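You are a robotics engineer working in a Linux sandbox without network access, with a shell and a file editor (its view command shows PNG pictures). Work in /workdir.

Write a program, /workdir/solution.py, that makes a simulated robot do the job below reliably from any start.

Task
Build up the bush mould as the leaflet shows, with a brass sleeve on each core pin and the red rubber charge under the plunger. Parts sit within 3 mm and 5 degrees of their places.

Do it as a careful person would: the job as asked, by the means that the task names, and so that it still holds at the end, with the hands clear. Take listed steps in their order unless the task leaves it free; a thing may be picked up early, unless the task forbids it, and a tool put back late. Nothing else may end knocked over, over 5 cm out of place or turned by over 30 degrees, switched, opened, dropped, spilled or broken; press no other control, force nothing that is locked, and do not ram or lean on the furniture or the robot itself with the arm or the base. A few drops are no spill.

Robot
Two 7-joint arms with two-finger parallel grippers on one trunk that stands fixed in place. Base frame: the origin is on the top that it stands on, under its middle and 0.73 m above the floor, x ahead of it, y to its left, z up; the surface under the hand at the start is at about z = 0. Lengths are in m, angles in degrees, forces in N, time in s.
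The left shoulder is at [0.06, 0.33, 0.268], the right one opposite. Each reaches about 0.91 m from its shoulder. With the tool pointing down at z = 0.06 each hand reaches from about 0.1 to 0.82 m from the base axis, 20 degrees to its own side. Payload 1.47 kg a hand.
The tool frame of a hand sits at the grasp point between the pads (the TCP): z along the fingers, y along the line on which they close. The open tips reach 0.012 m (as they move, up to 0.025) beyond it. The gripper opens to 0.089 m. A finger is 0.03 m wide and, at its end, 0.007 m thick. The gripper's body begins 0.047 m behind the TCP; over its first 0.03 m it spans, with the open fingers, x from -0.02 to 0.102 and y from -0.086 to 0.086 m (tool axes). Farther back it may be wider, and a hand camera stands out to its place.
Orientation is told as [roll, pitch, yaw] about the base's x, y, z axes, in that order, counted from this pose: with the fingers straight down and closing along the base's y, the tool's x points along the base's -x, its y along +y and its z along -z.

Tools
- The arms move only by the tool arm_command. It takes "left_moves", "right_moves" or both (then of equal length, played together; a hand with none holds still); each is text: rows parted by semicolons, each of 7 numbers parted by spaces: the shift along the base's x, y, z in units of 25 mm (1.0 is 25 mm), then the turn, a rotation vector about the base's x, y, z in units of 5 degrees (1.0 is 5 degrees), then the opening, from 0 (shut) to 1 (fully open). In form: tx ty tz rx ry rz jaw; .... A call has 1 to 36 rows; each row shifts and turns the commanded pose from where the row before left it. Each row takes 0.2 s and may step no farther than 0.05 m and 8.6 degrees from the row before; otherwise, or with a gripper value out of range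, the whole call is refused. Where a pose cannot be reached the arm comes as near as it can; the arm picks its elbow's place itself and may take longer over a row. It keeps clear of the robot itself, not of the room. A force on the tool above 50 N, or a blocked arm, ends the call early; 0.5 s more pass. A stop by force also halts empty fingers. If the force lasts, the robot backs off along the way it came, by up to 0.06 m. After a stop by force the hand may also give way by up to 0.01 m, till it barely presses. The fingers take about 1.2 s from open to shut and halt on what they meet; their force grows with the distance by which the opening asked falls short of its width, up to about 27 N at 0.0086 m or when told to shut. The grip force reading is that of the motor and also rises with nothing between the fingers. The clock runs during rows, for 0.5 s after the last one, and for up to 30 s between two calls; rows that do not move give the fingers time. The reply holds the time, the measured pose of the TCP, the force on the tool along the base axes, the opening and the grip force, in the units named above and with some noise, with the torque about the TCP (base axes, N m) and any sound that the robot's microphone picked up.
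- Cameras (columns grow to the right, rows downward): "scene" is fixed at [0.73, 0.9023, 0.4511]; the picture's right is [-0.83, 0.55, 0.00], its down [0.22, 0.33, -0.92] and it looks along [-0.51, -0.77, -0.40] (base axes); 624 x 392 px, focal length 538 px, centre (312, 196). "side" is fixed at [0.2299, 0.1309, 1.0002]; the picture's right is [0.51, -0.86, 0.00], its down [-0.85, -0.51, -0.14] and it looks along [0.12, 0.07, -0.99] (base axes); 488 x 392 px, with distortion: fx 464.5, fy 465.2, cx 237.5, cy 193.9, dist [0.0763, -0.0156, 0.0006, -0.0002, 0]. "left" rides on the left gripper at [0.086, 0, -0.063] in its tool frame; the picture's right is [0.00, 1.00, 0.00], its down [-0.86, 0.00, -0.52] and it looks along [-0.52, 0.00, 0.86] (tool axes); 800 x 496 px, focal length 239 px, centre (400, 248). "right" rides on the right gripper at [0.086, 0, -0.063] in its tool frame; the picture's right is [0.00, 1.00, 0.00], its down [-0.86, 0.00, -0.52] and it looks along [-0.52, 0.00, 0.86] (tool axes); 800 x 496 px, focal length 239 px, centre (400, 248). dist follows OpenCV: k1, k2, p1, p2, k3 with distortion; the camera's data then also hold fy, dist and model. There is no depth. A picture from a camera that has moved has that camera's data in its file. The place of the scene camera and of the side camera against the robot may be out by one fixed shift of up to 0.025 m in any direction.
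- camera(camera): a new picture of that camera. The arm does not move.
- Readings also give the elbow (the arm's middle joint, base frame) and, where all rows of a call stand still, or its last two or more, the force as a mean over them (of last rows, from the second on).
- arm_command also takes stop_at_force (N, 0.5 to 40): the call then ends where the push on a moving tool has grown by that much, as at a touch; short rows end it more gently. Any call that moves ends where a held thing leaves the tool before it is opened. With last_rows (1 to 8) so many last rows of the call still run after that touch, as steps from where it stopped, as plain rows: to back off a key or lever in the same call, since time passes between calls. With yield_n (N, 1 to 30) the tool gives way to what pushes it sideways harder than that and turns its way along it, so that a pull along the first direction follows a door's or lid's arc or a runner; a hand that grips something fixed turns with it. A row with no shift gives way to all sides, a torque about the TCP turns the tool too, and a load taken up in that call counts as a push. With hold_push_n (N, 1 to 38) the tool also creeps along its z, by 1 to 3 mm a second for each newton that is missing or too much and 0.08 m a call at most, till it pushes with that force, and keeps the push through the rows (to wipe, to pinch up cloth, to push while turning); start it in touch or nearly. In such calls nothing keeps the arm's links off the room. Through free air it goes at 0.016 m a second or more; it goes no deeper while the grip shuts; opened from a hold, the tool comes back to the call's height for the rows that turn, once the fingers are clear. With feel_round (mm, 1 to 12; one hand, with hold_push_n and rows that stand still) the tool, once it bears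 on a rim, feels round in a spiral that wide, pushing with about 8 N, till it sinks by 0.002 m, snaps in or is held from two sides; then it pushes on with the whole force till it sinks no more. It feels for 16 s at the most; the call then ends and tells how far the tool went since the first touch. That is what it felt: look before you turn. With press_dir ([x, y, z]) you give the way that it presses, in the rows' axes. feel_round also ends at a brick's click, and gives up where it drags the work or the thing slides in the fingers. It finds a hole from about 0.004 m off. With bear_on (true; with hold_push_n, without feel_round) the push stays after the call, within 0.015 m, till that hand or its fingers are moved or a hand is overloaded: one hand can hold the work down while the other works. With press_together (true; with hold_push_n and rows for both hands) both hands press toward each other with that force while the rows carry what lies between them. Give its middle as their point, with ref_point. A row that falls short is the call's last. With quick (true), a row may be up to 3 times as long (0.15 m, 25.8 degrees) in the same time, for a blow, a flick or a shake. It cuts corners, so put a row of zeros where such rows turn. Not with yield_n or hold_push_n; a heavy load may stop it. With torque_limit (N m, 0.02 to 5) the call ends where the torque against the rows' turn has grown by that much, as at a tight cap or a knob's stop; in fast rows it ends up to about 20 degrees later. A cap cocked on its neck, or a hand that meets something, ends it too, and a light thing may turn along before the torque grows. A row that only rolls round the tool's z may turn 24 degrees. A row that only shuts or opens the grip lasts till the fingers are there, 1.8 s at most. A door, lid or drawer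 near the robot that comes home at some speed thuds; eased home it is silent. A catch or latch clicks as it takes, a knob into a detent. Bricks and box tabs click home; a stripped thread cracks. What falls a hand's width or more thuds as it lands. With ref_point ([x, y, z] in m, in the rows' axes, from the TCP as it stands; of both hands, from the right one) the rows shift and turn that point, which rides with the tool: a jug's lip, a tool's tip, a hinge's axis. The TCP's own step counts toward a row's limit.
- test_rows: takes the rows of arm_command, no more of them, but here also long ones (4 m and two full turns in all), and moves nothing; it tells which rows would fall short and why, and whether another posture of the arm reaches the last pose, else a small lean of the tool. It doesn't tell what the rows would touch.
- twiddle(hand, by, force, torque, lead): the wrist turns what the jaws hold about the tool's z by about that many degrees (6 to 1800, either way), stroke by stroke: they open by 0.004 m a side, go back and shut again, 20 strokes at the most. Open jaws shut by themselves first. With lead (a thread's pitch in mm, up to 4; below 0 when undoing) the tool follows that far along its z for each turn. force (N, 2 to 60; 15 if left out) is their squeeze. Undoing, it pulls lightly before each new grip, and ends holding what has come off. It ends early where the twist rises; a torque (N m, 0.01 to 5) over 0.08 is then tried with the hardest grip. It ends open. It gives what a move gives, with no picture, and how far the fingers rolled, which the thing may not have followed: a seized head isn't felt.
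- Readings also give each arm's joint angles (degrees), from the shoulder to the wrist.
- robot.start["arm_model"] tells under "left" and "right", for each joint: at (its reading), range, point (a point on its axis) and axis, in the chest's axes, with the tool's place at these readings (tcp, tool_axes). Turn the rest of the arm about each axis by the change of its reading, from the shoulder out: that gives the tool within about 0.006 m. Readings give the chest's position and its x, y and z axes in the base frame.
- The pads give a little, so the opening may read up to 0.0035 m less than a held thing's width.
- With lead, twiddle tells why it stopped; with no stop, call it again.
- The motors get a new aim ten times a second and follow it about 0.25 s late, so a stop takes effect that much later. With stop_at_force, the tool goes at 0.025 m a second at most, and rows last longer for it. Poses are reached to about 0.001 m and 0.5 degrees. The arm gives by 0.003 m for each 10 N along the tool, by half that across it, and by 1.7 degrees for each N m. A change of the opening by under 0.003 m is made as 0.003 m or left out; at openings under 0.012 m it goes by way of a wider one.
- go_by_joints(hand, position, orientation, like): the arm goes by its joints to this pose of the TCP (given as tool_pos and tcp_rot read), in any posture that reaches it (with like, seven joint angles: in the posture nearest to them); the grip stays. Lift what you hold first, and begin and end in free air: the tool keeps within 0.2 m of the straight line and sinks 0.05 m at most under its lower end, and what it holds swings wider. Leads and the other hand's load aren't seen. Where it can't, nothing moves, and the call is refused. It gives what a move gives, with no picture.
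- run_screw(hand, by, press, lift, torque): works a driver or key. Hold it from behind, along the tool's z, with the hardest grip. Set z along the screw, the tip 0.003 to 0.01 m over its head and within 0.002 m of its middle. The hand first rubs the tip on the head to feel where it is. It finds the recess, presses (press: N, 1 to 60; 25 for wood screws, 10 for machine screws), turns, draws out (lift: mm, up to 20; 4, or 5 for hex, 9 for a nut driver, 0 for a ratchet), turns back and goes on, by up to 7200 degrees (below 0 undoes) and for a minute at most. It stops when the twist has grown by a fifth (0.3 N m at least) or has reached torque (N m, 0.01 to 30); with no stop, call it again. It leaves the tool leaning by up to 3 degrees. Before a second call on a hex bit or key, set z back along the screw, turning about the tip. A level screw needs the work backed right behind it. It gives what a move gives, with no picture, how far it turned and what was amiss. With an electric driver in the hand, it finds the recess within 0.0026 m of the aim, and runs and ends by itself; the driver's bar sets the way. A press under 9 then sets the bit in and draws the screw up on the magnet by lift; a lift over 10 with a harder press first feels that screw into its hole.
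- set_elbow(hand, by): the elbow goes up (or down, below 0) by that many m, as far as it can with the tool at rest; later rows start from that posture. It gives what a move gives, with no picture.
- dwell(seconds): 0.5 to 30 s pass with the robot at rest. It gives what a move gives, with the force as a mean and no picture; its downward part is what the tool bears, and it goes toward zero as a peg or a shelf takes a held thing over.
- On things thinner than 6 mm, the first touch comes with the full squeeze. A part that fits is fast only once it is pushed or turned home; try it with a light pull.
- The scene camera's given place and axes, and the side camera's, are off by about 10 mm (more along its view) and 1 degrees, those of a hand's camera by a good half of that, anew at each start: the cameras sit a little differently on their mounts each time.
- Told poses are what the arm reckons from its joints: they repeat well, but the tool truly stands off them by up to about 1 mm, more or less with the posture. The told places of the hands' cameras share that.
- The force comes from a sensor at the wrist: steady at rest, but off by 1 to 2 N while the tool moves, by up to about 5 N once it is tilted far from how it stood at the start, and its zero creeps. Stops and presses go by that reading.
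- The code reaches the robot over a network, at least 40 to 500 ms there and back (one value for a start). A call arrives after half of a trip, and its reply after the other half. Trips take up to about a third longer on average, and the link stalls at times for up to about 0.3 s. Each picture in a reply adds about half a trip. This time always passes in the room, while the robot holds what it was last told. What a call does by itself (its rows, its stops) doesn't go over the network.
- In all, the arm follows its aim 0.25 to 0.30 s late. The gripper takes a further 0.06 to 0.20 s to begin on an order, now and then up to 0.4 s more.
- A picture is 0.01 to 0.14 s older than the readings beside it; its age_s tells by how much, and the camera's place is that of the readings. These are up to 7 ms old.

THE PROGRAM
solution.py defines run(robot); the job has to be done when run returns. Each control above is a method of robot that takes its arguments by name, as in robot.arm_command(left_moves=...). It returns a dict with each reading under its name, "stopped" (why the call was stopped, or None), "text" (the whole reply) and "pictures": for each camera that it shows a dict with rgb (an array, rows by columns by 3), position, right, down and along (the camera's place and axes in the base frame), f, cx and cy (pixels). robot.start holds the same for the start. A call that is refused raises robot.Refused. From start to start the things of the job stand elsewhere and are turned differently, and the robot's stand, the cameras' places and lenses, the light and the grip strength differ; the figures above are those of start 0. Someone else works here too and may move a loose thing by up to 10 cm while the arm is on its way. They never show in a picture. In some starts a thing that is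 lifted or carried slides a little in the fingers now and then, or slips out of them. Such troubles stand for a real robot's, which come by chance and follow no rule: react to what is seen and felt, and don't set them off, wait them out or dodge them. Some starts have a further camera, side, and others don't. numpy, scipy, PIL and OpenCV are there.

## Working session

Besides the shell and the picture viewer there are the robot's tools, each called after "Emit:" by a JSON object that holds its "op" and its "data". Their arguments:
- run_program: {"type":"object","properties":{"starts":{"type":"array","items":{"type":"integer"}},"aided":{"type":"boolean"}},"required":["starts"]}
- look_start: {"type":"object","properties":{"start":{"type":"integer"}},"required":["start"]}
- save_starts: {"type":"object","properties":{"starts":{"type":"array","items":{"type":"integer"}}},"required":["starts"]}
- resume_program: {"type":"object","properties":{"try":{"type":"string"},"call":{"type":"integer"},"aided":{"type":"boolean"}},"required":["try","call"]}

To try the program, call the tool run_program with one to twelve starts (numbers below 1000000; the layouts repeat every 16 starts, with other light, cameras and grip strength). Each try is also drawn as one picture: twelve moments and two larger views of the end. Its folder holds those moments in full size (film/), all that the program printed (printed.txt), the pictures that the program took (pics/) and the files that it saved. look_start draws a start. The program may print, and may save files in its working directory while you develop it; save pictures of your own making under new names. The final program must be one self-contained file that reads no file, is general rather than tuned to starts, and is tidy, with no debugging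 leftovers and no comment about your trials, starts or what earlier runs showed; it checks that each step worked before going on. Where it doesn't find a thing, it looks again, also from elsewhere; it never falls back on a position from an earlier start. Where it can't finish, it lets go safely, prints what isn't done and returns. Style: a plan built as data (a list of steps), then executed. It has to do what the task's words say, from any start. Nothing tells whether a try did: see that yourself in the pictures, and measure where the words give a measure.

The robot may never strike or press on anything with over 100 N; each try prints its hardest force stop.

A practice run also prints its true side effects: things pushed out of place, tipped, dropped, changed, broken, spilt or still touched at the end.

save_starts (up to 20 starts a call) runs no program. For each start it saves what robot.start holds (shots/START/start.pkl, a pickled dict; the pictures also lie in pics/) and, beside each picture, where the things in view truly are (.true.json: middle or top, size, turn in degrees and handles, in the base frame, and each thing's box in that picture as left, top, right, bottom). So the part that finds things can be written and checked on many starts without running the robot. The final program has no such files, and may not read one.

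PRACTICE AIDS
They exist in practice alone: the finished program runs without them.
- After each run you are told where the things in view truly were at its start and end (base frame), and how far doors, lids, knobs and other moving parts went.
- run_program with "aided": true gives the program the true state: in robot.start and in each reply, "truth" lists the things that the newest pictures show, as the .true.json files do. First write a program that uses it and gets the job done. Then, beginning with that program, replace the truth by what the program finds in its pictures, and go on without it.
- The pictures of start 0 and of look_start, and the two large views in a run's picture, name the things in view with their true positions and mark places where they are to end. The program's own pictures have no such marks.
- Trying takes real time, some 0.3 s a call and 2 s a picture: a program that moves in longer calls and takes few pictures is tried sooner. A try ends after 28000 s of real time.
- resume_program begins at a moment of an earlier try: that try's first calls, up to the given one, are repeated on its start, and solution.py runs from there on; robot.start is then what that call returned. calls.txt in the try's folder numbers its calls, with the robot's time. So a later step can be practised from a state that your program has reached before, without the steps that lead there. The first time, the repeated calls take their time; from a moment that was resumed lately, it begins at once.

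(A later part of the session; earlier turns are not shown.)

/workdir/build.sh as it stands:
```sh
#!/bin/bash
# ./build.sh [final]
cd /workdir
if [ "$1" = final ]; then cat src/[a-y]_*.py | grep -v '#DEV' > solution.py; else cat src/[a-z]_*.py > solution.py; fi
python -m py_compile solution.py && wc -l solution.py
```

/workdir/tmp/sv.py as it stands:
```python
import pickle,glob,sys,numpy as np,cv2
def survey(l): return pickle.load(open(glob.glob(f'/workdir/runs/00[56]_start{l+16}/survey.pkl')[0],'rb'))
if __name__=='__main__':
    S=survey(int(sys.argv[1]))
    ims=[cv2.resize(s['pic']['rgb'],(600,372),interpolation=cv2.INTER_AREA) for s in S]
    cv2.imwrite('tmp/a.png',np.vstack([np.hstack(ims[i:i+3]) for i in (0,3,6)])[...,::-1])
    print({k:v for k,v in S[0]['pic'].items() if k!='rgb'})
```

```bash
cd /workdir && cat src/e_search.py src/f_plan.py
```

```text
# ---------------------------------------------------------------------------------------------------
# Searching: where on the bench do the pictures look like a thing?
# ---------------------------------------------------------------------------------------------------

WORK_AREA = ((0.0, -0.30), (1.0, 0.80))
LEAFLET_AREA = ((0.2, -0.6), (1.1, 0.6))


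def ramp(values, low, high):
    return np.clip((values - low) / (high - low), 0, 1)


def colour_layers(tones):
    """How much each pixel is of each colour, from log colours relative to the bench's."""
    light, red, blue = tones.mean(-1), tones[..., 0] - tones[..., 1], tones[..., 2] - tones[..., 1]
    grey = ramp(np.abs(red), 0.25, 0.13) * ramp(np.abs(blue - 0.04), 0.25, 0.14)
    return {"black": ramp(light, -0.6, -1.2), "dark": ramp(light, -0.2, -0.55) * grey,
            "steel": ramp(light, -0.6, -0.3) * grey, "blue": ramp(blue - red, 0.3, 0.5),
            "red": ramp(red, 0.32, 0.5), "brass": ramp(blue, -0.18, -0.4) * ramp(red, 0.5, 0.35)}


def bench_colour(view):
    """The colour of the bare bench in a picture: the brighter half of what it shows of the work area."""
    grid = np.mgrid[0.05:0.9:0.01, -0.1:0.5:0.01, 0:1].reshape(3, -1).T
    pixels, seen = view.project(grid)
    seen &= ~view.covered(grid)
    colours = view.sample(pixels[seen][None])[0] if seen.sum() > 20 else view.image.reshape(-1, 3)
    return np.median(colours[colours.sum(1) >= np.median(colours.sum(1))], axis=0)


def hand_mask(view):
    """0 where the hand or its load covers a picture, else 1."""
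    columns, rows = np.meshgrid(*(np.arange(2, size, 4) for size in view.size))
    rays = np.c_[(np.c_[columns.ravel(), rows.ravel()] - view.centre) / view.focal, np.ones(rows.size)]
    free = ~view.covered(apply(view.camera, rays), 4 * MM).reshape(rows.shape)
    return cv2.resize(free.astype(np.float32), tuple(view.size))


def marks(layer, weight, points, directions=None):
    """Template marks (layer, point, direction, weight) that share a weight."""
    directions = [None] * len(points) if directions is None else directions
    return [(layer, point, direction, weight / len(points)) for point, direction in zip(points, directions)]


def level_loop(length, width, z):
    return corners((-length / 2, -width / 2, z), (length / 2, width / 2, z))[[0, 4, 6, 2]]


def template(shape):
    """The marks by which a thing that stands on the bench is known."""
    top = shape.height
    if shape is LEAFLET:
        rules = [(on_leaflet(-0.2, up), on_leaflet(0.2, up)) for up in LEAFLET_RULES[1:5]]
        picture = np.array([on_leaflet(x, 0.047) for x in (0.035, 0.05, 0.15, 0.165)])
        return marks("edge", 2.0, *along_edges(rules, 0.02)) + marks("blue", 0.5, picture)
    if shape.radius:
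        out = []
        for z in top * np.array([0.35, 0.6, 0.85]):
            out += marks(shape.colour if shape.bore else "black", 0.3, circle(0, 0, z, shape.radius / 2, 4))
            out += marks(shape.colour if shape.bore else "black", -0.3, circle(0, 0, z, shape.radius + 0.007, 8))
        return out + (marks("black", 0.3, np.array([(0, 0, top)])) if shape.bore else [])
    out = marks("edge", 1.0, *along_loop(level_loop(shape.length, shape.width, top), 0.008))
    face = along_loop(level_loop(shape.length - 0.014, shape.width - 0.014, top), 0.016)[0]
    if shape.colour:
        out += marks(shape.colour, 0.7, face) + marks("busy", -0.3, face)
    if shape.colour not in ("", "steel"):
        out += marks(shape.colour, -0.5, along_loop(level_loop(shape.length + 0.02, shape.width + 0.02, top), 0.02)[0])
    if shape.colour and shape.holes:
        out += marks("black", 0.5, np.array([(x, y, top) for x, y, _ in shape.holes]))
    return out


def lying_template(shape):
    """The marks of a rod that lies along x."""
    size, colour = shape.radius, "brass" if shape is SLEEVE else "black" if shape is GUIDE_PIN else "dark"
    return (marks("edge", 1.0, *along_loop(level_loop(shape.height, 2 * size, size), 0.003))
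            + marks(colour, 0.7, spaced((0.003 - shape.height / 2, 0, size), (shape.height / 2 - 0.003, 0, size), 0.004))
            + marks(colour, -0.7, along_loop(level_loop(shape.height + 0.012, 2 * size + 0.012, size), 0.006)[0]))


def joint_template(things):
    """The marks of a thing with what is set into it, as far as they show from above, in the frame of the first."""
    out = []
    for thing in things:
        if len(things) > 1 and thing.shape in (CORE_PIN, SLEEVE):
            continue
        local = inverse(things[0].pose) @ thing.pose
        for layer, point, direction, weight in template(thing.shape):
            place = apply(thing.pose, point)
            if not any(other.hides(place + (0, 0, 1), place[None])[0] for other in things if other is not thing):
                out.append((layer, apply(local, point), None if direction is None else local[:3, :3] @ direction, weight))
    return out


class Chart:
    """Pictures laid onto level planes over a part of the bench, and averaged there."""

    MARGIN = 0.1

    def __init__(self, views, area, cell):
        self.views = [(view, bench_colour(view), hand_mask(view)) for view in views]
        self.cell, self.origin = cell, np.array(area[0]) - self.MARGIN
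        self.xs, self.ys = (np.arange(low - self.MARGIN, high + self.MARGIN, cell) for low, high in zip(*area))
        self.levels = {}

    def level(self, z):
        """The layers of the plane at a height: colours, edges by their doubled angle, and busyness."""
        z = round(z / self.cell) * self.cell
        if z not in self.levels:
            grid = np.stack(np.meshgrid(self.xs, self.ys, [z], indexing="ij"), -1)[:, :, 0]
            sums, total = {}, 0.02 * len(self.views)
            for view, bench, mask in self.views:
                pixels, seen = view.project(grid)
                weight = seen * cv2.remap(mask, *pixels.astype(np.float32).transpose(2, 0, 1), cv2.INTER_LINEAR)
                weight = (weight * unit(grid - view.camera[:3, 3])[..., 2] ** 2).astype(np.float32)
                tones = np.log((view.sample(pixels) + 15) / (bench + 15))
                across, along = (cv2.Sobel(tones, -1, *order) / 8 for order in ((0, 1), (1, 0)))
                scale = 1 / ((across ** 2 + along ** 2).sum(2) + 0.06 ** 2)
                layers = colour_layers(tones) | {
                    "cos": (along ** 2 - across ** 2).sum(2) * scale, "sin": -2 * (across * along).sum(2) * scale,
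                    "busy": 1 - 0.06 ** 2 * scale}
                for name, layer in layers.items():
                    sums[name] = sums.get(name, 0) + weight * layer
                total = total + weight
            self.levels[z] = {name: cv2.GaussianBlur(layer / total, (0, 0), 0.7) for name, layer in sums.items()}
        return self.levels[z]

    def best_poses(self, pattern, period, count, z=0.0):
        """The poses at which a template fits best, the best first, each with its share of the full score."""
        size = max(np.hypot(*mark[1][:2]) for mark in pattern)
        pad = int(size / self.cell) + 2
        padded = {}
        shape = len(self.xs), len(self.ys)
        best, best_yaw = np.full(shape, -1.0), np.zeros(shape)
        for yaw in np.linspace(0, period, int(np.radians(period) * size / (1.8 * self.cell)) + 1, endpoint=False):
            turn, score = pose(yaw=yaw), np.zeros(shape, np.float32)
            for layer, point, direction, weight in pattern:
                terms = [(layer, weight)]
                if layer == "edge":
                    doubled = 2 * (np.arctan2(direction[1], direction[0]) + np.radians(yaw))
                    terms = [("cos", weight * np.cos(doubled)), ("sin", weight * np.sin(doubled))]
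                x, y = np.rint(apply(turn, point)[:2] / self.cell).astype(int) + pad
                for name, factor in terms:
                    key = name, round(point[2] / self.cell)
                    if key not in padded:
                        padded[key] = np.pad(self.level(z + point[2])[name], pad)
                    score += np.float32(factor) * padded[key][x:x + shape[0], y:y + shape[1]]
            best_yaw[score > best] = yaw
            best = np.maximum(best, score)
        edge, apart = int(self.MARGIN / self.cell), int(min(0.012 + size / 8, size) / self.cell)
        inner = best[edge:-edge, edge:-edge]
        poses, full = [], sum(max(mark[3], 0) for mark in pattern)
        for _ in range(count):
            x, y = np.array(np.unravel_index(inner.argmax(), inner.shape)) + edge
            poses.append((pose(self.xs[x], self.ys[y], z, best_yaw[x, y]), best[x, y] / full))
            best[max(x - apart, 0):x + apart + 1, max(y - apart, 0):y + apart + 1] = -1
        return poses


# ---------------------------------------------------------------------------------------------------
# Planning: room for the hand, grips and routes
# ---------------------------------------------------------------------------------------------------

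TRAVEL_HEIGHT = 0.098  # what hangs lowest from a hand passes over every pin at this height
PAD_DEPTH = 0.008      # from the finger tips to the middle of what they hold


def balls(points, radius):
    return np.c_[points, np.full(len(points), radius)]


def trunk_balls(arms):
    """The arms' columns and the mast between them."""
    mast = [balls(spaced((0, 0, 0), (0, 0, 0.06), 0.01), 0.049),
            balls(spaced((-0.09, 0, 0.098), (0.058, 0, 0.098), 0.01), 0.032),
            balls(spaced((0, 0, 0.11), (-0.2, 0, 0.76), 0.02), 0.035)]
    return np.vstack(mast + [balls(spaced((*arm.shoulder[:2], 0), arm.shoulder, 0.015), 0.068) for arm in arms])


class Room:
    """What one arm has to keep clear of."""

    def __init__(self, arm, arms, things):
        self.arm = arm
        bulky = [trunk_balls(arms)]
        for other in arms:
            if other is not arm:
                centres, radii = other.links(other.angles)
                bulky += [np.c_[centres[0], radii + 0.02], balls([other.shoulder], 0.14),
                          balls(apply(other.tool, [(0, 0, -0.02), (0.03, 0, -0.1)]), 0.11)]
        bulky += [balls(thing.skin(), 0.008) for thing in things if thing.shape is LEAFLET]
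        self.bulky = np.vstack(bulky)
        self.all = np.vstack(bulky + [balls(thing.skin(), 0) for thing in things if thing.shape is not LEAFLET])

    def around(self, frame, boxes):
        """The least gap between some boxes in a frame and anything in the room, up to 3 cm."""
        low, high = np.array(boxes).transpose(1, 0, 2)
        local = (self.all[:, :3] - frame[:3, 3]) @ frame[:3, :3]
        reach = self.all[:, 3:] + 0.03
        near = ((local > low.min(0) - reach) & (local < high.max(0) + reach)).all(1)
        outside = np.maximum(np.maximum(low[:, None] - local[near], local[near] - high[:, None]), 0)
        return (np.linalg.norm(outside, axis=2) - self.all[near, 3]).min(initial=0.03)

    def hand_gap(self, tool, opening):
        return self.around(tool, finger_boxes(opening) + HAND_BOXES)

    def load_gap(self, shape, frame):
        return self.around(frame, [((-shape.length / 2, -shape.width / 2, 0),
                                    (shape.length / 2, shape.width / 2, shape.height))])

    def arm_gap(self, angles):
        """The least gap around the wrist and forearm of a posture."""
        centres, radii = self.arm.links(angles)
        beyond = np.linalg.norm(centres[0] - self.arm.shoulder, axis=1) > 0.22
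        apart = np.linalg.norm(centres[0][beyond, None] - self.bulky[:, :3], axis=2)
        return (apart - radii[beyond, None] - self.bulky[:, 3]).min()

    def gap(self, tools, opening, load=None):
        """The least gap over some tool poses, with a load (shape, hold); negative if one is out of reach."""
        postures, reached = self.arm.postures(tools)
        if not reached.all():
            return -1.0
        gaps = [min(self.hand_gap(tool, opening), self.arm_gap(angles)) for tool, angles in zip(tools, postures)]
        if load:
            gaps += [self.load_gap(load[0], tool @ load[1]) for tool in tools]
        return min(gaps)

    def route(self, goal, opening, load=None):
        """A free path from the tool's pose to a goal, swinging about the shoulder; None if there is none."""
        arm = self.arm
        start, end = arm.to_polar(arm.tool), arm.to_polar(goal)
        needed = min(0.012, self.gap([goal], opening, load) - MM, max(self.gap([arm.tool], opening, load), 0) - MM)
        if needed < -MM:
            return None
        for rise, (inner, outer) in itertools.product((0, 0.05, 0.12, 0.2, 0.28), ((0, 1), (0.3, 0.55), (0.3, 0.36))):
            stops = [start, start.copy(), end.copy(), end]
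            for stop in stops[1:3]:
                stop[1] = np.clip(stop[1], inner, outer)
                stop[2] = max(stop[2], min(start[2], end[2]) + rise)
            path = []
            for a, b in zip(stops, stops[1:]):
                change = np.abs(b - a)
                count = max(np.hypot(np.radians(change[0]) * max(a[1], b[1]), np.hypot(*change[1:3])) / 0.03,
                            (abs((b - a)[0] + (b - a)[3]) + change[4:].sum()) / 7.5)
                path += [arm.from_polar(*stop) for stop in np.linspace(a, b, int(np.ceil(count)) + 1)[1:]]
            path = path or [goal]
            if self.gap(path[:-1] or path, opening, load) >= needed:
                return path
        return None


def pad_frame(shape):
    """The middle of the pads in the tool frame, when they hold a shape."""
    return pose(z=tip_reach(shape.width) - PAD_DEPTH)


def grasp(shape, tips, lean=0.0, offset=0.0):
    """The tool's pose in the frame of a thing that it holds, with its lowest tip corner at a height."""
    height = tips + PAD_DEPTH * np.cos(np.radians(lean)) + 0.015 * abs(np.sin(np.radians(lean)))
    return pose(offset, 0, height, pitch=lean) @ DOWN @ inverse(pad_frame(shape))


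def centred_hold(shape, tool):
    """A thing's pose in the tool frame once the fingers, at a pose in its frame, have shut and drawn it between them."""
    x, _, z = (tool @ pad_frame(shape))[:3, 3]
    lean = np.degrees(np.arctan2(-tool[0, 2], -tool[2, 2]))
    return pad_frame(shape) @ inverse(pose(x, 0, z, pitch=lean) @ DOWN)


def lowest_tip(tool, opening):
    return apply(tool, np.vstack([corners(*box) for box in finger_boxes(opening)[::4]]))[:, 2].min()


def raised(tool, height):
    """The tool moved straight up or down till its open finger tips are at a height."""
    return shifted(tool, z=height - lowest_tip(tool, 0.02))


@dataclass
class Grip:
    arm: Arm
    grasp: np.ndarray  # the tool in the thing's frame
    turn: float        # which way round the thing is taken
    opening: float
    skew: float = 0.0  # a sideways lean at the pick only, for the farthest reach
    cost: float = 0.0

    def pick_tool(self, thing):
        pads = pad_frame(thing.shape)
        return thing.pose @ pose(yaw=self.turn) @ self.grasp @ pads @ pose(roll=self.skew) @ inverse(pads)


def best_pose(room, tools, width, opening, clear_height, bound):
    """Of some tool poses, the one that is best reached from above and has most room: (cost, index)."""
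    above = [shifted(tool, z=clear_height) for tool in tools]
    postures, reached = room.arm.postures(tools + above)
    reached = reached.reshape(2, -1).all(0)
    strain = 0.4 * (postures[:, 6] / 180) ** 2 + 0.5 * ramp(postures[:, 3], 55, 36) + 0.5 * ramp(postures[:, 3], 172, 179)
    best = bound, None
    for index in sorted(np.flatnonzero(reached), key=lambda index: strain[index]):
        if strain[index] >= best[0]:
            break
        gap = min(room.hand_gap(tools[index], opening), room.hand_gap(tools[index], width) + MM)
        if gap > 0:
            gap = min(gap, room.arm_gap(postures[index]), room.arm_gap(postures[len(tools) + index]),
                      *(room.hand_gap(shifted(tools[index], z=share * clear_height), opening) for share in (0.2, 0.6, 1)))
        cost = strain[index] + 4 * ramp(gap, 0.008, 0) ** 2
        if gap > MM and cost < best[0]:
            best = cost, index
    return best


def turns_of(shape):
    return np.arange(0, 360, 15) if shape.radius else (0, 180)


def best_place(room, shape, tool, target, floor, bound=20.0):
    """Which way round a thing, held by a tool pose in its frame, is best set at a target: (cost, turn)."""
    places = [target @ pose(yaw=turn) @ tool for turn in turns_of(shape)]
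    places = [shifted(place, z=max(0, floor + 0.005 - lowest_tip(place, shape.width))) for place in places]
    cost, index = best_pose(room, places, shape.width, shape.width + 0.008, max(TRAVEL_HEIGHT - target[2, 3], 0.04), bound)
    return cost, None if index is None else turns_of(shape)[index]


def plan_grip(rooms, thing, target, tip_heights, floor):
    """The easiest grip that takes a thing and sets it at a target, with the tips above a floor."""
    shape, turns = thing.shape, turns_of(thing.shape)
    offsets = (0,) if shape.radius else (0, -0.012, 0.012, -0.024, 0.024)
    options = []
    for (room, arm_cost), (rank, tips), lean, offset, margin, skew in itertools.product(
            rooms, enumerate(tip_heights), (0, 7, -7, 14, -14, 21, -21, 28, -28), offsets, (0.007, 0.0035),
            (0, 6, -6, 12, -12, 18, -18) if not shape.radius else (0,)):
        if not (skew and (offset or rank or margin < 0.005)):
            cost = (arm_cost + 0.8 * rank + (lean / 16) ** 2 + (offset / 0.014) ** 2 + 0.6 * (margin < 0.005)
                    + 2 * bool(skew) + (skew / 9) ** 2)
            options.append((cost, room, grasp(shape, tips, lean, offset), shape.width + 2 * margin, skew))
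    best = None
    for cost, room, tool, opening, skew in sorted(options, key=lambda option: option[0]):
        bound = (best.cost if best else 20.0) - cost
        if bound <= 0:
            break
        picks = [Grip(room.arm, tool, turn, opening, skew).pick_tool(thing) for turn in turns]
        pick_cost, pick = best_pose(room, picks, shape.width, opening, max(TRAVEL_HEIGHT - thing.pose[2, 3], 0.04), bound)
        if pick is not None:
            place_cost, turn = best_place(room, shape, tool, target, floor, bound - pick_cost)
            if turn is not None:
                best = Grip(room.arm, tool, turns[pick], opening, skew, cost + pick_cost + place_cost)
    return best
```

```bash
cd /workdir && cat src/g_bench.py src/h_hands.py
```

```text
# ---------------------------------------------------------------------------------------------------
# Keeping track of the things
# ---------------------------------------------------------------------------------------------------

SURE, LIKELY = 0.66, 0.42  # support that settles a pose, and support that will do where nothing fits better
FOUND = 0.3                # support times template score that a thing needs at a new place
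STAY = [pose()]
NUDGES = STAY + [pose(x, y) for x, y in ((0.005, 0), (-0.005, 0), (0, 0.005), (0, -0.005))]


def period_of(thing):
    """By how much a thing has to turn on the bench to look the same again; 0 if it always does."""
    return 0 if thing.shape.radius and thing.upright else 360 if thing.shape in (BLOCK, LEAFLET) else 180


def lying(shape):
    return pose(z=shape.radius, yaw=90, roll=90) @ pose(z=-shape.height / 2)


class Bench:
    """What is known of the things, and how pictures bring that up to date."""

    def __init__(self):
        self.base, self.block, self.leaflet = (Thing(shape, pose()) for shape in (BASE, BLOCK, LEAFLET))
        self.things = [self.base, self.block, self.leaflet]
        self.things += [Thing(shape, pose()) for shape in (POT, PLATE, CHARGE, PLUNGER, SLEEVE, SLEEVE, SLEEVE)]
        self.things += [Thing(shape, pose(*at, STORE_FLOOR), self.block)
                        for shape, store in ((CORE_PIN, CORE_STORE), (GUIDE_PIN, GUIDE_STORE)) for at in store]
        self.missing = [thing for thing in self.things if not thing.holder]

    @property
    def scene(self):
        return [thing for thing in self.things if (thing.holder or thing) not in self.missing]

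    def group(self, thing):
        """A thing's holder, or itself, with all that is set into it."""
        root = thing.holder or thing
        return [root] + [other for other in self.things if other.holder is root]

    def lose(self, thing):
        root = thing.holder or thing
        if root not in self.missing:
            self.missing.append(root)

    def candidates(self, views, chart, thing, count, starts=STAY, fallen=False):
        """Where on the bench a thing's group shows best: (merit, support, pose), the best first."""
        things = self.group(thing)
        root, before = things[0], things[0].pose
        postures = [pose()] + ([lying(root.shape)] if fallen and root.shape.radius else [])
        scene = [other for other in self.scene if other not in things] + things
        found = []
        for posture in postures:
            move_group(things, posture)
            pattern = joint_template(things) if root.upright else lying_template(root.shape)
            for frame, score in chart.best_poses(pattern, period_of(root), count):
                move_group(things, frame @ posture)
                share = fit_resting(views, things, scene, starts, 3.0 if len(views) > 3 else 4.0)
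                if all(np.linalg.norm(root.middle - other.middle) > 0.014 for other in scene if other not in things):
                    found.append((share * score, share, root.pose))
        move_group(things, before)
        return sorted(found, key=lambda entry: -entry[0])

    def observe(self, thing, views, within=0.13, fallen=False):
        """Finds a thing's group at its last place or near it; tells how far it has moved, or None."""
        things = self.group(thing)
        root, before, middle = things[0], things[0].pose, things[0].middle
        for starts in (STAY, NUDGES):
            move_group(things, before)
            share = fit_resting(views, things, self.scene, starts)
            if share >= SURE:
                break
        else:
            log("   doubt", root.shape.name, share, show(root.pose))  #DEV
            chart = Chart(views, (middle[:2] - within, middle[:2] + within), 0.0015 if root.shape.radius else 0.002)
            found = self.candidates(views, chart, root, 4, NUDGES, fallen)
            log("   search", [(round(float(m), 2), round(s, 2), show(f)) for m, s, f in found[:2]])  #DEV
            if found and found[0][0] > FOUND and found[0][1] > share + 0.08:
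                move_group(things, found[0][2])
            elif share < LIKELY:
                move_group(things, before)
                return None
        turn = heading(root.pose) - heading(before)
        if root.upright:
            least = wrap(turn, period_of(root)) if period_of(root) else 0.0
            move_group(things, root.pose @ pose(yaw=least - turn))
        if root in self.missing:
            self.missing.remove(root)
        moved = np.linalg.norm(root.middle - middle) + np.radians(angle_between(root.pose, before)) * root.shape.length / 2
        log("seen", root.shape.name, share, show(root.pose), "moved %.1f" % (moved * 1000))  #DEV
        return moved

    def deviation(self, thing, views):
        """How a part that is set into the mould stands against its place: (pose, support)."""
        place = thing.pose
        doubt = spread(0.5, 0.5, 4, 0.5, 0.5, 0.01) if thing.shape.radius else spread(3, 3, 1.5, 1.5, 1.5, 3)
        share = best_fit(views, [thing], self.scene, place, doubt, STAY, 5.0)
        seen, thing.pose = thing.pose, place
        return inverse(place) @ seen, share


# ---------------------------------------------------------------------------------------------------
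# Moving about and looking
# ---------------------------------------------------------------------------------------------------

# Tool poses about the shoulder: bearing, radius, height, spin, pitch
TOUR = [(-45, 0.27, 0.33, 0, 0), (10, 0.27, 0.33, 0, 0), (25, 0.45, 0.33, 0, -15), (-10, 0.52, 0.33, 0, -15),
        (-42, 0.55, 0.33, 0, -15), (-40, 0.48, 0.33, -90, 0), (-5, 0.45, 0.33, -90, 0), (5, 0.45, 0.33, 90, 0),
        (-30, 0.48, 0.33, 90, 0)]
PARKED = {"left": (65, 0.30, 0.40), "right": (-15, 0.26, 0.40)}

# Tool poses about a place that is looked at: spin, height, sideways shift
ALL_ROUND = ((0, 0.16, 0), (-100, 0.13, 0), (-50, 0.075, 0), (40, 0.13, 0), (110, 0.075, 0))
FROM_THREE_SIDES = ((0, 0.16, 0.06), (-90, 0.14, -0.06), (90, 0.14, -0.06))


class Hands:
    """Both arms, one of them at work, and their ways about the bench."""

    def __init__(self, robot, bench):
        self.arms = self.left, self.right = Arm(robot, "left"), Arm(robot, "right")
        self.arm, self.bench = self.left, bench

    def room(self, arm, without=None):
        return Room(arm, self.arms, [thing for thing in self.bench.scene if thing not in (without, arm.held)])

    def route(self, goal):
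        arm = self.arm
        return self.room(arm).route(goal, max(arm.opening, arm.jaw * FULL_OPENING), arm.load)

    def go(self, goal):
        """Takes the hand at work along a free route to a pose."""
        self.rise()
        self.arm.lift_elbow()
        path = self.route(goal)
        if path is None:
            raise Setback("there is no free route")
        if self.arm.follow(path) or distance(self.arm.tool, goal) > 0.004 or angle_between(self.arm.tool, goal) > 2.5:
            raise Setback("the hand didn't get where it was sent")

    def creep(self, goal, step=0.005):
        """A straight move that ends at the first touch."""
        if self.arm.straight(goal, step, stop_at_force=5):
            raise Setback("something is in the way")

    def align(self, goal):
        """Brings the tool closely to a pose; it comes in the same way each time, so that the joints' play repeats."""
        arm = self.arm
        away = shifted(goal, *1.2 * MM * unit(np.cross((0, 0, 1), goal[:3, 3] - arm.shoulder))[:2], 3 * MM)
        for _ in range(3):
            if np.linalg.norm((arm.tool - goal)[:2, 3]) < 0.45 * MM and angle_between(arm.tool, goal) < 0.6:
                return
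            if arm.follow([away, away, goal]):
                raise Setback("something is in the way")

    def rise(self):
        """Lifts the hand straight up till it and its load are clear of everything on the bench."""
        arm = self.arm
        lowest = lowest_tip(arm.tool, 0.02)
        if arm.held:
            lowest = min(lowest, Thing(arm.held.shape, arm.tool @ arm.hold).skin()[:, 2].min())
        if lowest < TRAVEL_HEIGHT - 0.003:
            start, count = arm.tool, int((TRAVEL_HEIGHT - lowest) / 0.015) + 1
            rises = np.r_[0.002, 0.006, np.linspace(0.012, max(TRAVEL_HEIGHT - lowest, 0.012), count)]
            if arm.follow([shifted(start, z=rise) for rise in rises]):
                raise Setback("the hand was stopped on its way up")

    def park(self):
        self.go(self.arm.from_polar(*PARKED[self.arm.name]))

    def engage(self, arm):
        """Makes an arm the one at work, with the other one out of the way."""
        if arm is not self.arm:
            self.park()
            self.arm = arm

    def unfold(self):
        """Brings both arms from wherever they stand into their elbow-up postures."""
        for arm in (self.right, self.left):
            arm.jaw = 0.15
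            arm.straight(shifted(arm.tool, z=max(0.38 - arm.tool[2, 3], 0)))
        self.right.by_joints(self.right.from_polar(*PARKED["right"]))
        self.left.by_joints(self.left.from_polar(*TOUR[0]))

    def tour(self, turned=0.0):
        """Pictures of the whole bench."""
        if not self.arm.held:
            self.engage(self.left)
        views = []
        for bearing, *rest in TOUR:
            tool = self.arm.from_polar(self.arm.side * (bearing + turned), *rest)
            if self.route(tool):
                self.go(tool)
                views.append(self.arm.look())
        if len(views) < 2:
            raise Setback("the bench can't be looked over")
        return views

    def views_of(self, place, stops):
        """Pictures of a place from above, from as near to some stops as the arm can come."""
        arm, room, views = self.arm, self.room(self.arm), []
        bearing = arm.to_polar(pose(*place) @ DOWN)[0]
        for spin, height, side in stops:
            for rise, lean in itertools.product((0, 0.06, 0.14), (0, -15, 15, -30, 30)):
                tool = pose(*place, bearing, lean) @ pose(0, 0, height + rise, spin) @ FACING_IN @ pose(-0.02, side)
                if (lowest_tip(tool, 0.02) > TRAVEL_HEIGHT + 0.04 * bool(arm.held)
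                        and room.gap([tool], arm.jaw * FULL_OPENING, arm.load) > 0.015 and self.route(tool)):
                    self.go(tool)
                    views.append(arm.look())
                    break
        return views

    def survey(self):
        """Finds all things, and roughly how the left camera sits; what isn't plain to see stays missing."""
        bench, views = self.bench, self.tour()
        rough = Chart(views, WORK_AREA, 0.005)
        marks = [Thing(shape, rough.best_poses(template(shape), 180, 1)[0][0]) for shape in (BASE, POT)]
        fit(views, [resting([mark]) for mark in marks], (), 10, self.left)
        charts = Chart(views, WORK_AREA, 0.0025), Chart(views, LEAFLET_AREA, 0.004)
        for thing in list(bench.missing):
            found = bench.candidates(views, charts[thing is bench.leaflet], thing, 5 if thing.shape.radius else 3)
            log("found", thing.shape.name, show(found[0][2]), [round(float(entry[0]), 2) for entry in found])  #DEV
            if found:
                move_group(bench.group(thing), found[0][2])
                if found[0][0] > FOUND or thing is bench.leaflet:
                    bench.missing.remove(thing)

    def calibrate(self):
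        """Finds how the camera of the arm at work sits, from pictures of the mould from all round."""
        arm, bench = self.arm, self.bench
        things, arm.jaw = bench.group(bench.base), 0.6
        top = max(thing.pose[2, 3] + thing.shape.height for thing in things)
        views = self.views_of((*bench.base.pose[:2, 3], top), ALL_ROUND)
        if len(views) < 3:
            raise Setback("the mould can't be looked at from all round")
        known, mount, results = bench.base.pose, arm.mount, []
        for shift in [np.zeros(3), *0.012 * np.eye(3), *-0.012 * np.eye(3)]:
            arm.mount = mount @ pose(*shift)
            move_group(things, known)
            for reach in (10, 3):
                fit(views, [resting(things)], bench.scene, reach, arm)
            results.append((np.median([support([view], things, bench.scene) for view in views]), arm.mount, bench.base.pose))
            log("calibrate", arm.name, show(arm.mount), show(bench.base.pose), [round(support([view], things, bench.scene), 2) for view in views])  #DEV
            if results[-1][0] > SURE:
                break
        share, arm.mount, seen = max(results, key=lambda result: result[0])
        if share < LIKELY:
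            arm.mount = mount
            move_group(things, known)
            bench.lose(bench.base)
            raise Setback("the mould isn't where it was")
        move_group(things, pose(*seen[:2, 3], 0, heading(seen)))
        arm.calibrated = True

    def find_near(self, thing):
        """Looks round a thing's last place; tells whether it is there."""
        views = self.views_of((*thing.middle[:2], 0.02), FROM_THREE_SIDES)
        return bool(views) and self.bench.observe(thing, views, 0.2, fallen=True) is not None

    def seek(self, thing):
        """Looks for a missing thing round its last place, then all over the bench."""
        if self.find_near(thing):
            return
        for turned in (0, -12):
            views = self.tour(turned)
            for *_, frame in self.bench.candidates(views, Chart(views, WORK_AREA, 0.0025), thing, 5, fallen=True)[:3]:
                move_group(self.bench.group(thing), frame)
                if self.find_near(thing):
                    return
        raise Setback(f"the {thing.shape.name} can't be found")
```

```bash
cd /workdir && cat src/i_job.py src/z_dev.py tmp/dev.py
```

```text
# ---------------------------------------------------------------------------------------------------
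# The plan, and how it is carried out
# ---------------------------------------------------------------------------------------------------

@dataclass(frozen=True)
class Step:
    title: str
    shape: Shape
    x: float      # its place along the base
    seat: float   # the height of its underside once it is home
    mouth: float  # the height of its underside when it first meets the mould
    floor: float  # the height of the face that the fingers have to stay above
    tips: tuple   # how far down the part the fingers may reach, the best first

    @property
    def hides_mould(self):
        """Whether the part is so large that the camera can't see the mould past it."""
        return self.shape.length > 0.1


PLAN = ([Step(f"core pin {n}", CORE_PIN, x, 0.010, 0.028, 0.028, (0.027,)) for n, x in enumerate(CORE_PLACES, 1)]
        + [Step(f"sleeve {n}", SLEEVE, x, 0.028, 0.053, 0.028, (0.009, 0.013)) for n, x in enumerate(CORE_PLACES, 1)]
        + [Step(f"guide pin {n}", GUIDE_PIN, x, 0.010, 0.028, 0.028, (0.044,)) for n, x in enumerate(GUIDE_PLACES, 1)]
        + [Step("cavity plate", PLATE, 0, 0.028, 0.074, 0.028, (0.009, 0.014)),
           Step("transfer pot", POT, 0, 0.054, 0.074, 0.054, (0.008, 0.013)),
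           Step("rubber charge", CHARGE, 0, 0.060, 0.078, 0.078, (0.005,)),
           Step("plunger", PLUNGER, 0, 0.071, 0.078, 0.078, (0.014,))])
ATTEMPTS = 8

# How far a part may sit from where the fingers took it: when firmly held, and after sliding
FIRM = spread(0.4, 1, 0.4, 0.5, 0.5, 0.7)
LOOSE = spread(3, 1, 3, 0.7, 4, 0.7)
SLIDES = [pose(x, 0, z, pitch=pitch) for x, z, pitch in
          ((0, 0, 0.004), (0, 0, 0.008), (0, 0, -0.004), (0.005, 0, 0), (-0.005, 0, 0), (0, 0, 10), (0, 0, -10))]


class Job:
    def __init__(self, robot):
        self.bench = Bench()
        self.hands = Hands(robot, self.bench)
        self.built = {}

    def target(self, step):
        return self.bench.base.pose @ pose(step.x, 0, step.seat)

    def expect(self, thing, views, within):
        """Makes sure that a thing is still about where it was."""
        moved = self.bench.observe(thing, views)
        if moved is None:
            self.bench.lose(thing)
        if moved is None or moved > within:
            raise Setback(f"the {(thing.holder or thing).shape.name} isn't where it was")

    # ---- taking a part ----

    def choose(self, step):
        """The next part for a step, and the grip to take it with."""
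        hands, bench = self.hands, self.bench
        parts = [thing for thing in bench.scene if thing.shape is step.shape and thing.holder is not bench.base]
        for thing in sorted(parts, key=lambda thing: distance(thing.pose, bench.base.pose)):
            rooms = [(hands.room(arm, thing), 0.0 if arm is hands.arm else 1.2) for arm in hands.arms]
            grip = thing.upright and plan_grip(rooms, thing, self.target(step), step.tips, step.floor)
            if grip:
                log("grip", grip.arm.name, grip.cost, show(grip.grasp @ DOWN), grip.turn, grip.opening, grip.skew)  #DEV
                return thing, grip
        raise Setback("there is no way to grip it")

    def take(self, thing, grip):
        """Comes down over a part, looking at it twice, grips it and lifts it."""
        hands, arm, shape = self.hands, grip.arm, thing.shape
        hands.engage(arm)
        if not arm.calibrated:
            hands.calibrate()
        arm.jaw = grip.opening / FULL_OPENING
        top = thing.skin()[:, 2].max()
        hands.go(raised(grip.pick_tool(thing), max(TRAVEL_HEIGHT, top + 0.03)))
        self.expect(thing, [arm.look()], 0.008)
        hands.creep(raised(grip.pick_tool(thing), top + 0.012))
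        self.expect(thing, [arm.look()], 0.005)
        pick = grip.pick_tool(thing)
        if hands.room(arm, thing).gap([pick], grip.opening) <= 0:
            raise Setback("there is no room for the hand")
        hands.align(shifted(pick, z=arm.tool[2, 3] - pick[2, 3]))
        hands.creep(pick, 0.003)
        log("at pick", show(inverse(pick) @ arm.tool))  #DEV
        view = arm.look()
        self.expect(thing, [view], 0.003)
        if thing.holder:
            best_fit([view], [thing], self.bench.scene, thing.pose, spread(1, 1, 0.1, 0.1, 0.1, 0.01), STAY, 3.0)
        arm.set_opening(0)
        thing.holder, arm.held = None, thing
        arm.hold = arm.firm_hold = centred_hold(shape, inverse(thing.pose @ pose(yaw=grip.turn)) @ arm.tool)
        if not arm.grips:
            arm.release()
            self.bench.lose(thing)
            raise Setback("the grip missed")
        hands.rise()
        self.check_hold(arm.look())

    def check_hold(self, view):
        """Measures how the part sits in the fingers, and whether it has slid."""
        arm = self.hands.arm
        thing, pivot = arm.held, view.tool @ pad_frame(arm.held.shape)
        if not arm.grips:
            raise Setback("the part isn't in the fingers")
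        fits = []
        for doubt, starts in ((FIRM, STAY), (LOOSE, STAY), (LOOSE, SLIDES)):
            thing.pose = view.tool @ arm.firm_hold
            fits.append((best_fit([view], [thing], (), pivot, doubt, starts, 4.0), thing.pose))
        firm, loose = fits[0], fits[2] if fits[2][0] > fits[1][0] + 0.15 else fits[1]
        points = Thing(thing.shape, pose()).skin()
        pixels, seen = view.project(apply(firm[1], points))
        shift = np.linalg.norm(view.project(apply(loose[1], points))[0] - pixels, axis=1)[seen].mean()
        slid = shift > 3 and loose[0] > firm[0] + 0.15
        log("hold", "SLID" if slid else "", "px %.1f" % shift, *[(round(s, 2), show(inverse(pivot) @ f @ inverse(view.tool @ arm.firm_hold) @ pivot)) for s, f in (firm, loose)])  #DEV
        arm.hold = inverse(view.tool) @ (loose if slid else firm)[1]
        if slid:
            arm.firm_hold = arm.hold
        view.load = Thing(thing.shape, view.tool @ arm.hold)
        log_hold(view)  #DEV

    # ---- setting it in ----

    def bring(self, step):
        """Carries the held part to just over its place, looking at the mould on the way; gives the seated tool pose."""
        hands, base = self.hands, self.bench.base
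        arm, shape = hands.arm, step.shape
        turn = best_place(hands.room(arm), shape, inverse(arm.hold), self.target(step), step.floor)[1]
        if turn is None:
            raise Setback("it can't be set in as it is held")

        def tool_at(height):
            return shifted(self.target(step), z=height - step.seat) @ pose(yaw=turn) @ inverse(arm.hold)

        high, views = max(TRAVEL_HEIGHT, step.mouth + 0.025), []
        for side in (0.09, -0.09) if step.hides_mould else (0,):
            stops = (shifted(tool_at(high) @ pose(y=side), z=rise) for rise in (0, 0.05, 0.1))
            stop = next(filter(hands.route, stops), None)
            if stop is not None:
                hands.go(stop)
                views.append(arm.look())
                self.check_hold(views[-1])
        if not views:
            raise Setback("the mould can't be looked at")
        self.expect(base, views, 0.008)
        if step.hides_mould:
            hands.go(tool_at(high))
        hands.creep(tool_at(step.mouth + 0.012))
        view = arm.look()
        self.check_hold(view)
        if not step.hides_mould:
            self.expect(base, [view], 0.004)
        hands.creep(tool_at(step.mouth + 0.003), 0.003)
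        hands.align(tool_at(step.mouth + 0.003))
        log("at mouth", show(inverse(tool_at(step.mouth + 0.003)) @ arm.tool))  #DEV
        return tool_at(step.seat)

    def push_home(self, step, seated):
        """Lowers the held part till it is seated, or as far as the fingers can go with it."""
        arm = self.hands.arm
        deepest = shifted(seated, z=max(-0.008, step.floor + 0.002 - lowest_tip(seated, arm.opening)))
        home = max(seated[2, 3], deepest[2, 3])
        for force in (8, 8, None, 12, 16):
            if force:
                arm.straight(shifted(arm.tool, z=deepest[2, 3] - arm.tool[2, 3]), 0.0015, stop_at_force=force)
            else:
                arm.follow([arm.tool], hold_push_n=8, feel_round=3, press_dir=[0, 0, -1])
            log("underside at", force, (arm.tool @ arm.hold)[2, 3].round(4))  #DEV
            if not arm.grips:
                raise Setback("the part isn't in the fingers")
            if arm.tool[2, 3] < home + 0.003:
                return
        raise Setback("it doesn't go in")

    def set_in(self, step):
        hands, bench = self.hands, self.bench
        arm, thing = hands.arm, hands.arm.held
        self.push_home(step, self.bring(step))
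        if not step.hides_mould:
            self.expect(bench.base, [arm.look()], 0.003)
        log("before release", show(inverse(self.target(step)) @ arm.tool @ arm.hold))  #DEV
        arm.release()
        thing.pose, thing.holder = self.target(step), bench.base
        self.built[step] = thing
        hands.creep(raised(arm.tool, max(step.seat + step.shape.height, step.floor) + 0.025))
        views = [arm.look()]
        bench.observe(bench.base, views)
        off, share = bench.deviation(thing, views)
        log("placed", show(off), share)  #DEV
        hands.rise()

    # ---- the whole job ----

    def take_stock(self):
        """Gets the hand clear after a setback, and looks for whatever is missing."""
        hands, arm = self.hands, self.hands.arm
        if arm.held and not arm.grips:
            arm.held.pose = pose(*arm.tool[:2, 3], 0, heading(arm.tool))
            self.bench.lose(arm.held)
            arm.release()
        hands.rise()
        while self.bench.missing:
            hands.seek(self.bench.missing[0])

    def carry_out(self, step):
        """Tries a step till it is done; tells whether it is."""
        for _ in range(ATTEMPTS):
            try:
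                self.take_stock()
                if step in self.built:
                    return True
                if not self.hands.arm.held:
                    self.take(*self.choose(step))
                self.set_in(step)
            except Setback as setback:
                print(f"{step.title}: {setback}")
                log("SETBACK", setback)  #DEV
                if "found" in str(setback) or "no way" in str(setback): break  #DEV
        return step in self.built


def run(robot):
    job = Job(robot)
    start_log(job)  #DEV
    job.hands.unfold()
    job.hands.survey()
    for step in PLAN:
        log("====", step.title)  #DEV
        if not job.carry_out(step):
            print("not done:", step.title)
            break
    job.hands.park()


import pickle, time, traceback
LOG = {"job": None, "views": [], "file": None, "truth": None, "last": {}}
TRUE_NAMES = {"mould base": "base", "mould plunger": "plunger", "mould leaflet": "leaflet"}


def show(frame):
    import warnings; warnings.simplefilter("ignore")
    return "(%.1f %.1f %.1f | %.1f %.1f %.1f)" % (*frame[:3, 3] * 1000, *Rotation.from_matrix(frame[:3, :3]).as_euler("ZYX", degrees=True))


def log(*words):
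    if LOG["file"] is None:
        LOG["file"] = open("log.txt", "w")
    LOG["file"].write(" ".join("%.2f" % w if isinstance(w, float) and abs(w) > .1 else str(w) for w in words) + "\n")
    LOG["file"].flush()


def start_log(job):
    LOG["job"] = job


def log_reply(arm, reply):
    log("    %.1f %s %s F%s T%s w%.1f g%.0f j%s %s" % (reply["time_s"], arm.name[0], show(arm.tool @ DOWN), arm.force.round(1).tolist(),
        np.round(reply[arm.name + "_ft_torque"], 2).tolist(), arm.opening * 1000, arm.squeeze, arm.angles[[2, 3, 6]].round().astype(int).tolist(), (reply["stopped"] or "")[:160]))
    sounds = [l for l in reply.get("text", "").splitlines() if "sound" in l.lower() or "heard" in l.lower()]
    if sounds: log("SOUND", sounds)
    if reply["stopped"] and "as much as was asked" not in reply["stopped"]: log("STOPPED", reply["stopped"][:200])


def true_things():
    truth = LOG["truth"] or []
    return truth.get("things", []) if isinstance(truth, dict) else truth


def log_hold(view):
    near = [t for t in true_things() if TRUE_NAMES.get(t["name"], t["name"]) == view.load.shape.name]
    if near:
        t = min(near, key=lambda t: np.linalg.norm(np.array(t["centre"]) - view.load.middle))
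        log("   true-est", ((np.array(t["centre"]) - view.load.middle) @ view.tool[:3, :3] * 1000).round(1).tolist(), "tilt true", t["tilt"], "est %.1f" % tilt(view.load.pose))


def log_view(view, picture):
    job = LOG["job"]
    index = len(LOG["views"])
    LOG["views"].append(dict(pic={k: v for k, v in picture.items() if k != "rgb"}, arm=view.arm.name, lens=view.arm.lens, mount=view.arm.mount, opening=view.opening,
                             scene=[(t.shape.name, t.pose, t.holder and t.holder.shape.name, t is view.arm.held) for t in job.bench.scene], hold=view.arm.hold, firm=view.arm.firm_hold, truth=true_things()))
    log("    view", index)
    pickle.dump(LOG["views"], open("views.pkl", "wb"))


class Spy:
    def __init__(self, robot):
        self.robot = robot

    def __getattr__(self, name):
        return getattr(self.robot, name)

    def camera(self, **args):
        reply = self.robot.camera(**args)
        LOG["truth"] = reply.get("truth")
        return reply


real_run = run


def run(robot):
    try:
        real_run(Spy(robot))
    except Exception:
        log(traceback.format_exc())
        print(traceback.format_exc()[-300:])
import sys,pickle,glob,time,types
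sys.path.insert(0,'/workdir/tmp')
from plot import things as truth_things
from sv import survey
def log_reply(*a): pass
def log_view(v,p): v.rgb=p['rgb']
def log(*a): pass
for f in sorted(glob.glob('/workdir/src/[a-g]_*.py')): exec(compile(open(f).read(),f,'exec'))
np.set_printoptions(precision=3,suppress=True,linewidth=170)
NAMES={'mould base':BASE,'cavity plate':PLATE,'transfer pot':POT,'rubber charge':CHARGE,'mould plunger':PLUNGER,'mould leaflet':LEAFLET,'pin block':BLOCK,'brass sleeve':SLEEVE,'core pin':CORE_PIN,'guide pin':GUIDE_PIN}
def true_scene(l):
    out=[]
    for t in truth_things(l):
        if t['name'] in NAMES:
            s=NAMES[t['name']];yaw=t['yaw']
            out.append(Thing(s,pose(*t['centre'][:2],t['foot_top_z'][0],yaw)))
    return out
def survey_views(l):
    arm=types.SimpleNamespace(mount=np.eye(4),held=None,hold=None);V=[]
    for s in survey(l):
        arm.lens=inverse(s['tool'])@camera_pose(s['pic']);arm.opening=s['opening'];V.append(View(s['pic'],arm));V[-1].rgb=s['pic']['rgb']
    return arm,V
def draw(v,things,scene=(),k=2):
    im=cv2.resize(v.rgb,None,fx=k,fy=k,interpolation=cv2.INTER_CUBIC)
    for t in things:
        P,q,n,dk=v.visible_edges(t,scene)
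        for p,d in zip(q,dk): cv2.circle(im,tuple(((p+.5)*k*16-8).astype(int)),12,(255,0,255) if d else (0,255,0),-1,cv2.LINE_AA,4)
    return im
def mstr(m): return f"{m[:3,3]*1000} {Rotation.from_matrix(m[:3,:3]).as_rotvec(degrees=True)}"
SH={s.name:s for s in NAMES.values()}
class Replay:
    def __init__(s,run):
        s.dir=glob.glob(f'/workdir/runs/*{run}')[-1];s.meta=pickle.load(open(s.dir+'/views.pkl','rb'))
        s.files=sorted((f for f in glob.glob(s.dir+'/pics/*.png') if not f.split('/')[-1].startswith('000_')),key=lambda f:int(f.split('/')[-1].split('_')[0]))
    def get(s,i):
        m=s.meta[i];arm=types.SimpleNamespace(mount=m['mount'],lens=m['lens'],opening=m['opening'],name=m['arm'],held=None,hold=None)
        v=View(dict(m['pic'],rgb=cv2.imread(s.files[i])[...,::-1].copy()),arm);sc=[];held=None
        for n,p,h,hd in m['scene']:
            sc.append(Thing(SH[n],p,h))
            if hd: held=sc[-1];held.pose=v.tool@m['hold']
        for t in sc: t.holder=next((o for o in sc if o.shape.name==t.holder),None)
        if held: arm.held=held;arm.hold=m['hold'];v.load=Thing(held.shape,held.pose)
        return v,sc,held
def crop(im,k=2,box=(230,60,570,400)): return im[box[1]*k:box[3]*k,box[0]*k:box[2]*k]
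def tile(ims,n,path='/workdir/tmp/a.png'):
    ims=list(ims)
    while len(ims)%n: ims.append(0*ims[0])
    cv2.imwrite(path,np.vstack([np.hstack(ims[i:i+n]) for i in range(0,len(ims),n)])[...,::-1])
def show(f): return "(%.1f %.1f %.1f | %.1f %.1f %.1f)" % (*f[:3,3]*1000,*Rotation.from_matrix(f[:3,:3]).as_euler("ZYX",degrees=True))
```

```bash
cd /workdir && ./build.sh && ls runs && ls runs/011_start2 && grep -n "DROP" runs/011*/log.txt | head -60 && cat tmp/stack.py && cat tmp/plot.py | head -40
```

```text
1597 solution.py
002_start0
003_start0
004_start11
005_start16
005_start17
005_start18
005_start19
005_start20
005_start21
005_start22
005_start23
006_start24
006_start25
006_start26
006_start27
006_start28
006_start29
006_start30
006_start31
007_start3
008_start3
008_start6
008_start8
009_start1
009_start3
009_start5
009_start8
010_start12
010_start13
010_start7
010_start9
011_start2
011_start4
011_start6
calls.txt
film
film.png
log.txt
pics
printed.txt
solution.py
views.pkl
runs/011_start2/log.txt:75:DROP core pin 18 0.3708 0.1574
runs/011_start2/log.txt:107:DROP guide pin 25 0.2827 0.3335
runs/011_start2/log.txt:140:DROP brass sleeve 32 0.3031 0.2391
runs/011_start2/log.txt:166:DROP core pin 39 0.2792 0.3365
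runs/011_start2/log.txt:195:DROP brass sleeve 46 0.264 0.3267
runs/011_start2/log.txt:225:DROP guide pin 53 0.3439 0.0851
runs/011_start2/log.txt:254:DROP core pin 60 0.3223 0.1211
runs/011_start2/log.txt:280:DROP brass sleeve 67 0.2853 0.3322
runs/011_start2/log.txt:310:DROP rubber charge 74 0.3124 0.3666
runs/011_start2/log.txt:345:DROP plunger 81 0.3462 0.4578
runs/011_start2/log.txt:376:DROP transfer pot 88 0.4528 0.3105
runs/011_start4/log.txt:74:DROP core pin 18 0.2942 0.1959
runs/011_start4/log.txt:99:DROP guide pin 24 0.3652 0.1245
runs/011_start4/log.txt:126:DROP brass sleeve 31 0.2643 0.2781
runs/011_start4/log.txt:159:DROP core pin 38 0.3196 0.2149
runs/011_start4/log.txt:190:DROP brass sleeve 45 0.2759 0.2982
runs/011_start4/log.txt:220:DROP guide pin 52 0.4111 0.1581
runs/011_start4/log.txt:246:DROP core pin 59 0.2572 0.2662
runs/011_start4/log.txt:277:DROP brass sleeve 66 0.2827 0.2818
runs/011_start4/log.txt:310:DROP rubber charge 73 0.5283 0.1803
runs/011_start4/log.txt:339:DROP plunger 80 0.5006 0.5849
runs/011_start4/log.txt:366:DROP transfer pot 87 0.2835 0.2746
runs/011_start6/log.txt:70:DROP core pin 18 0.5646 0.0509
runs/011_start6/log.txt:96:DROP guide pin 25 0.4098 0.0317
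runs/011_start6/log.txt:124:DROP brass sleeve 32 0.5843 -0.091
runs/011_start6/log.txt:154:DROP core pin 39 0.4553 0.0691
runs/011_start6/log.txt:184:DROP brass sleeve 46 0.5223 -0.0089
runs/011_start6/log.txt:210:DROP guide pin 53 0.5537 0.0465
runs/011_start6/log.txt:240:DROP core pin 60 0.3346 0.0572
runs/011_start6/log.txt:268:DROP brass sleeve 67 0.3353 0.1432
runs/011_start6/log.txt:300:DROP rubber charge 74 0.6618 0.1817
runs/011_start6/log.txt:328:DROP plunger 81 0.5766 0.2566
import pickle,sys,glob,numpy as np
for d in sys.argv[1:]:
    M=pickle.load(open(d+'/views.pkl','rb'))
    # truth of the upper parts in the base's frame, after each was placed
    out={}
    for m in M:
        T={}
        for t in m['truth']: T.setdefault(t['name'],t)
        if 'mould base' in T: b=T['mould base']
        placed=[n for n,p,h,hd in m['scene'] if h=='base']
        a=np.radians(b['yaw']);R=np.array([[np.cos(a),np.sin(a)],[-np.sin(a),np.cos(a)]])
        for n,k in (('cavity plate',)*2,('transfer pot',)*2,('rubber charge',)*2,('plunger','mould plunger')):
            if n in placed and k in T: out[n]=(R@(np.array(T[k]['centre'][:2])-b['centre'][:2])*1000).round(1).tolist()
    print(d[5:],out)
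import json,pickle,glob,cv2,numpy as np
def things(s):
    seen={}
    for f in glob.glob(f'shots/{s}/pics/*.true.json'):
        for t in json.load(open(f))['things']:
            seen[(t['name'],tuple(t['centre']))]=t
    return list(seen.values())
if __name__=='__main__':
  col={'mould base':(40,40,40),'cavity plate':(160,160,160),'transfer pot':(200,80,0),'rubber charge':(0,0,220),'mould plunger':(0,160,0),'mould leaflet':(200,0,200),'pin block':(0,200,200),'brass sleeve':(0,140,255)}
  S=450
  W=np.full((4*S,4*S+200,3),255,np.uint8)
  for s in range(16):
    im=np.full((S,S+50,3),255,np.uint8)
    P=lambda x,y:(int((0.72-y)*400),int((0.95-x)*400))
    for g in np.arange(-0.5,1,0.1):
        cv2.line(im,P(g,-1),P(g,1),(235,235,235));cv2.line(im,P(-1,g),P(1,g),(235,235,235))
    for y in (.33,-.33,0): cv2.circle(im,P(.06 if y else 0,y),26 if y else 18,(0,0,0))
    d=pickle.load(open(f'shots/{s}/start.pkl','rb'))
    for h in('left','right'): cv2.drawMarker(im,P(*d[h+'_tool_pos'][:2]),(0,0,0))
    for t in things(s):
        a=np.radians(t['yaw']);R=np.array([[np.cos(a),-np.sin(a)],[np.sin(a),np.cos(a)]])
        c=np.array([[1,1],[1,-1],[-1,-1],[-1,1]])*np.array(t['size'][:2])/2@R.T+t['centre'][:2]
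        cv2.polylines(im,[np.array([P(*p) for p in c])],True,col.get(t['name'],(0,0,0)),2)
    cv2.putText(im,str(s),(5,25),0,1,(0,0,0),2)
    W[s//4*S:s//4*S+S,s%4*(S+50):(s%4+1)*(S+50)]=im
  cv2.imwrite('tmp/lay.png',W)
```

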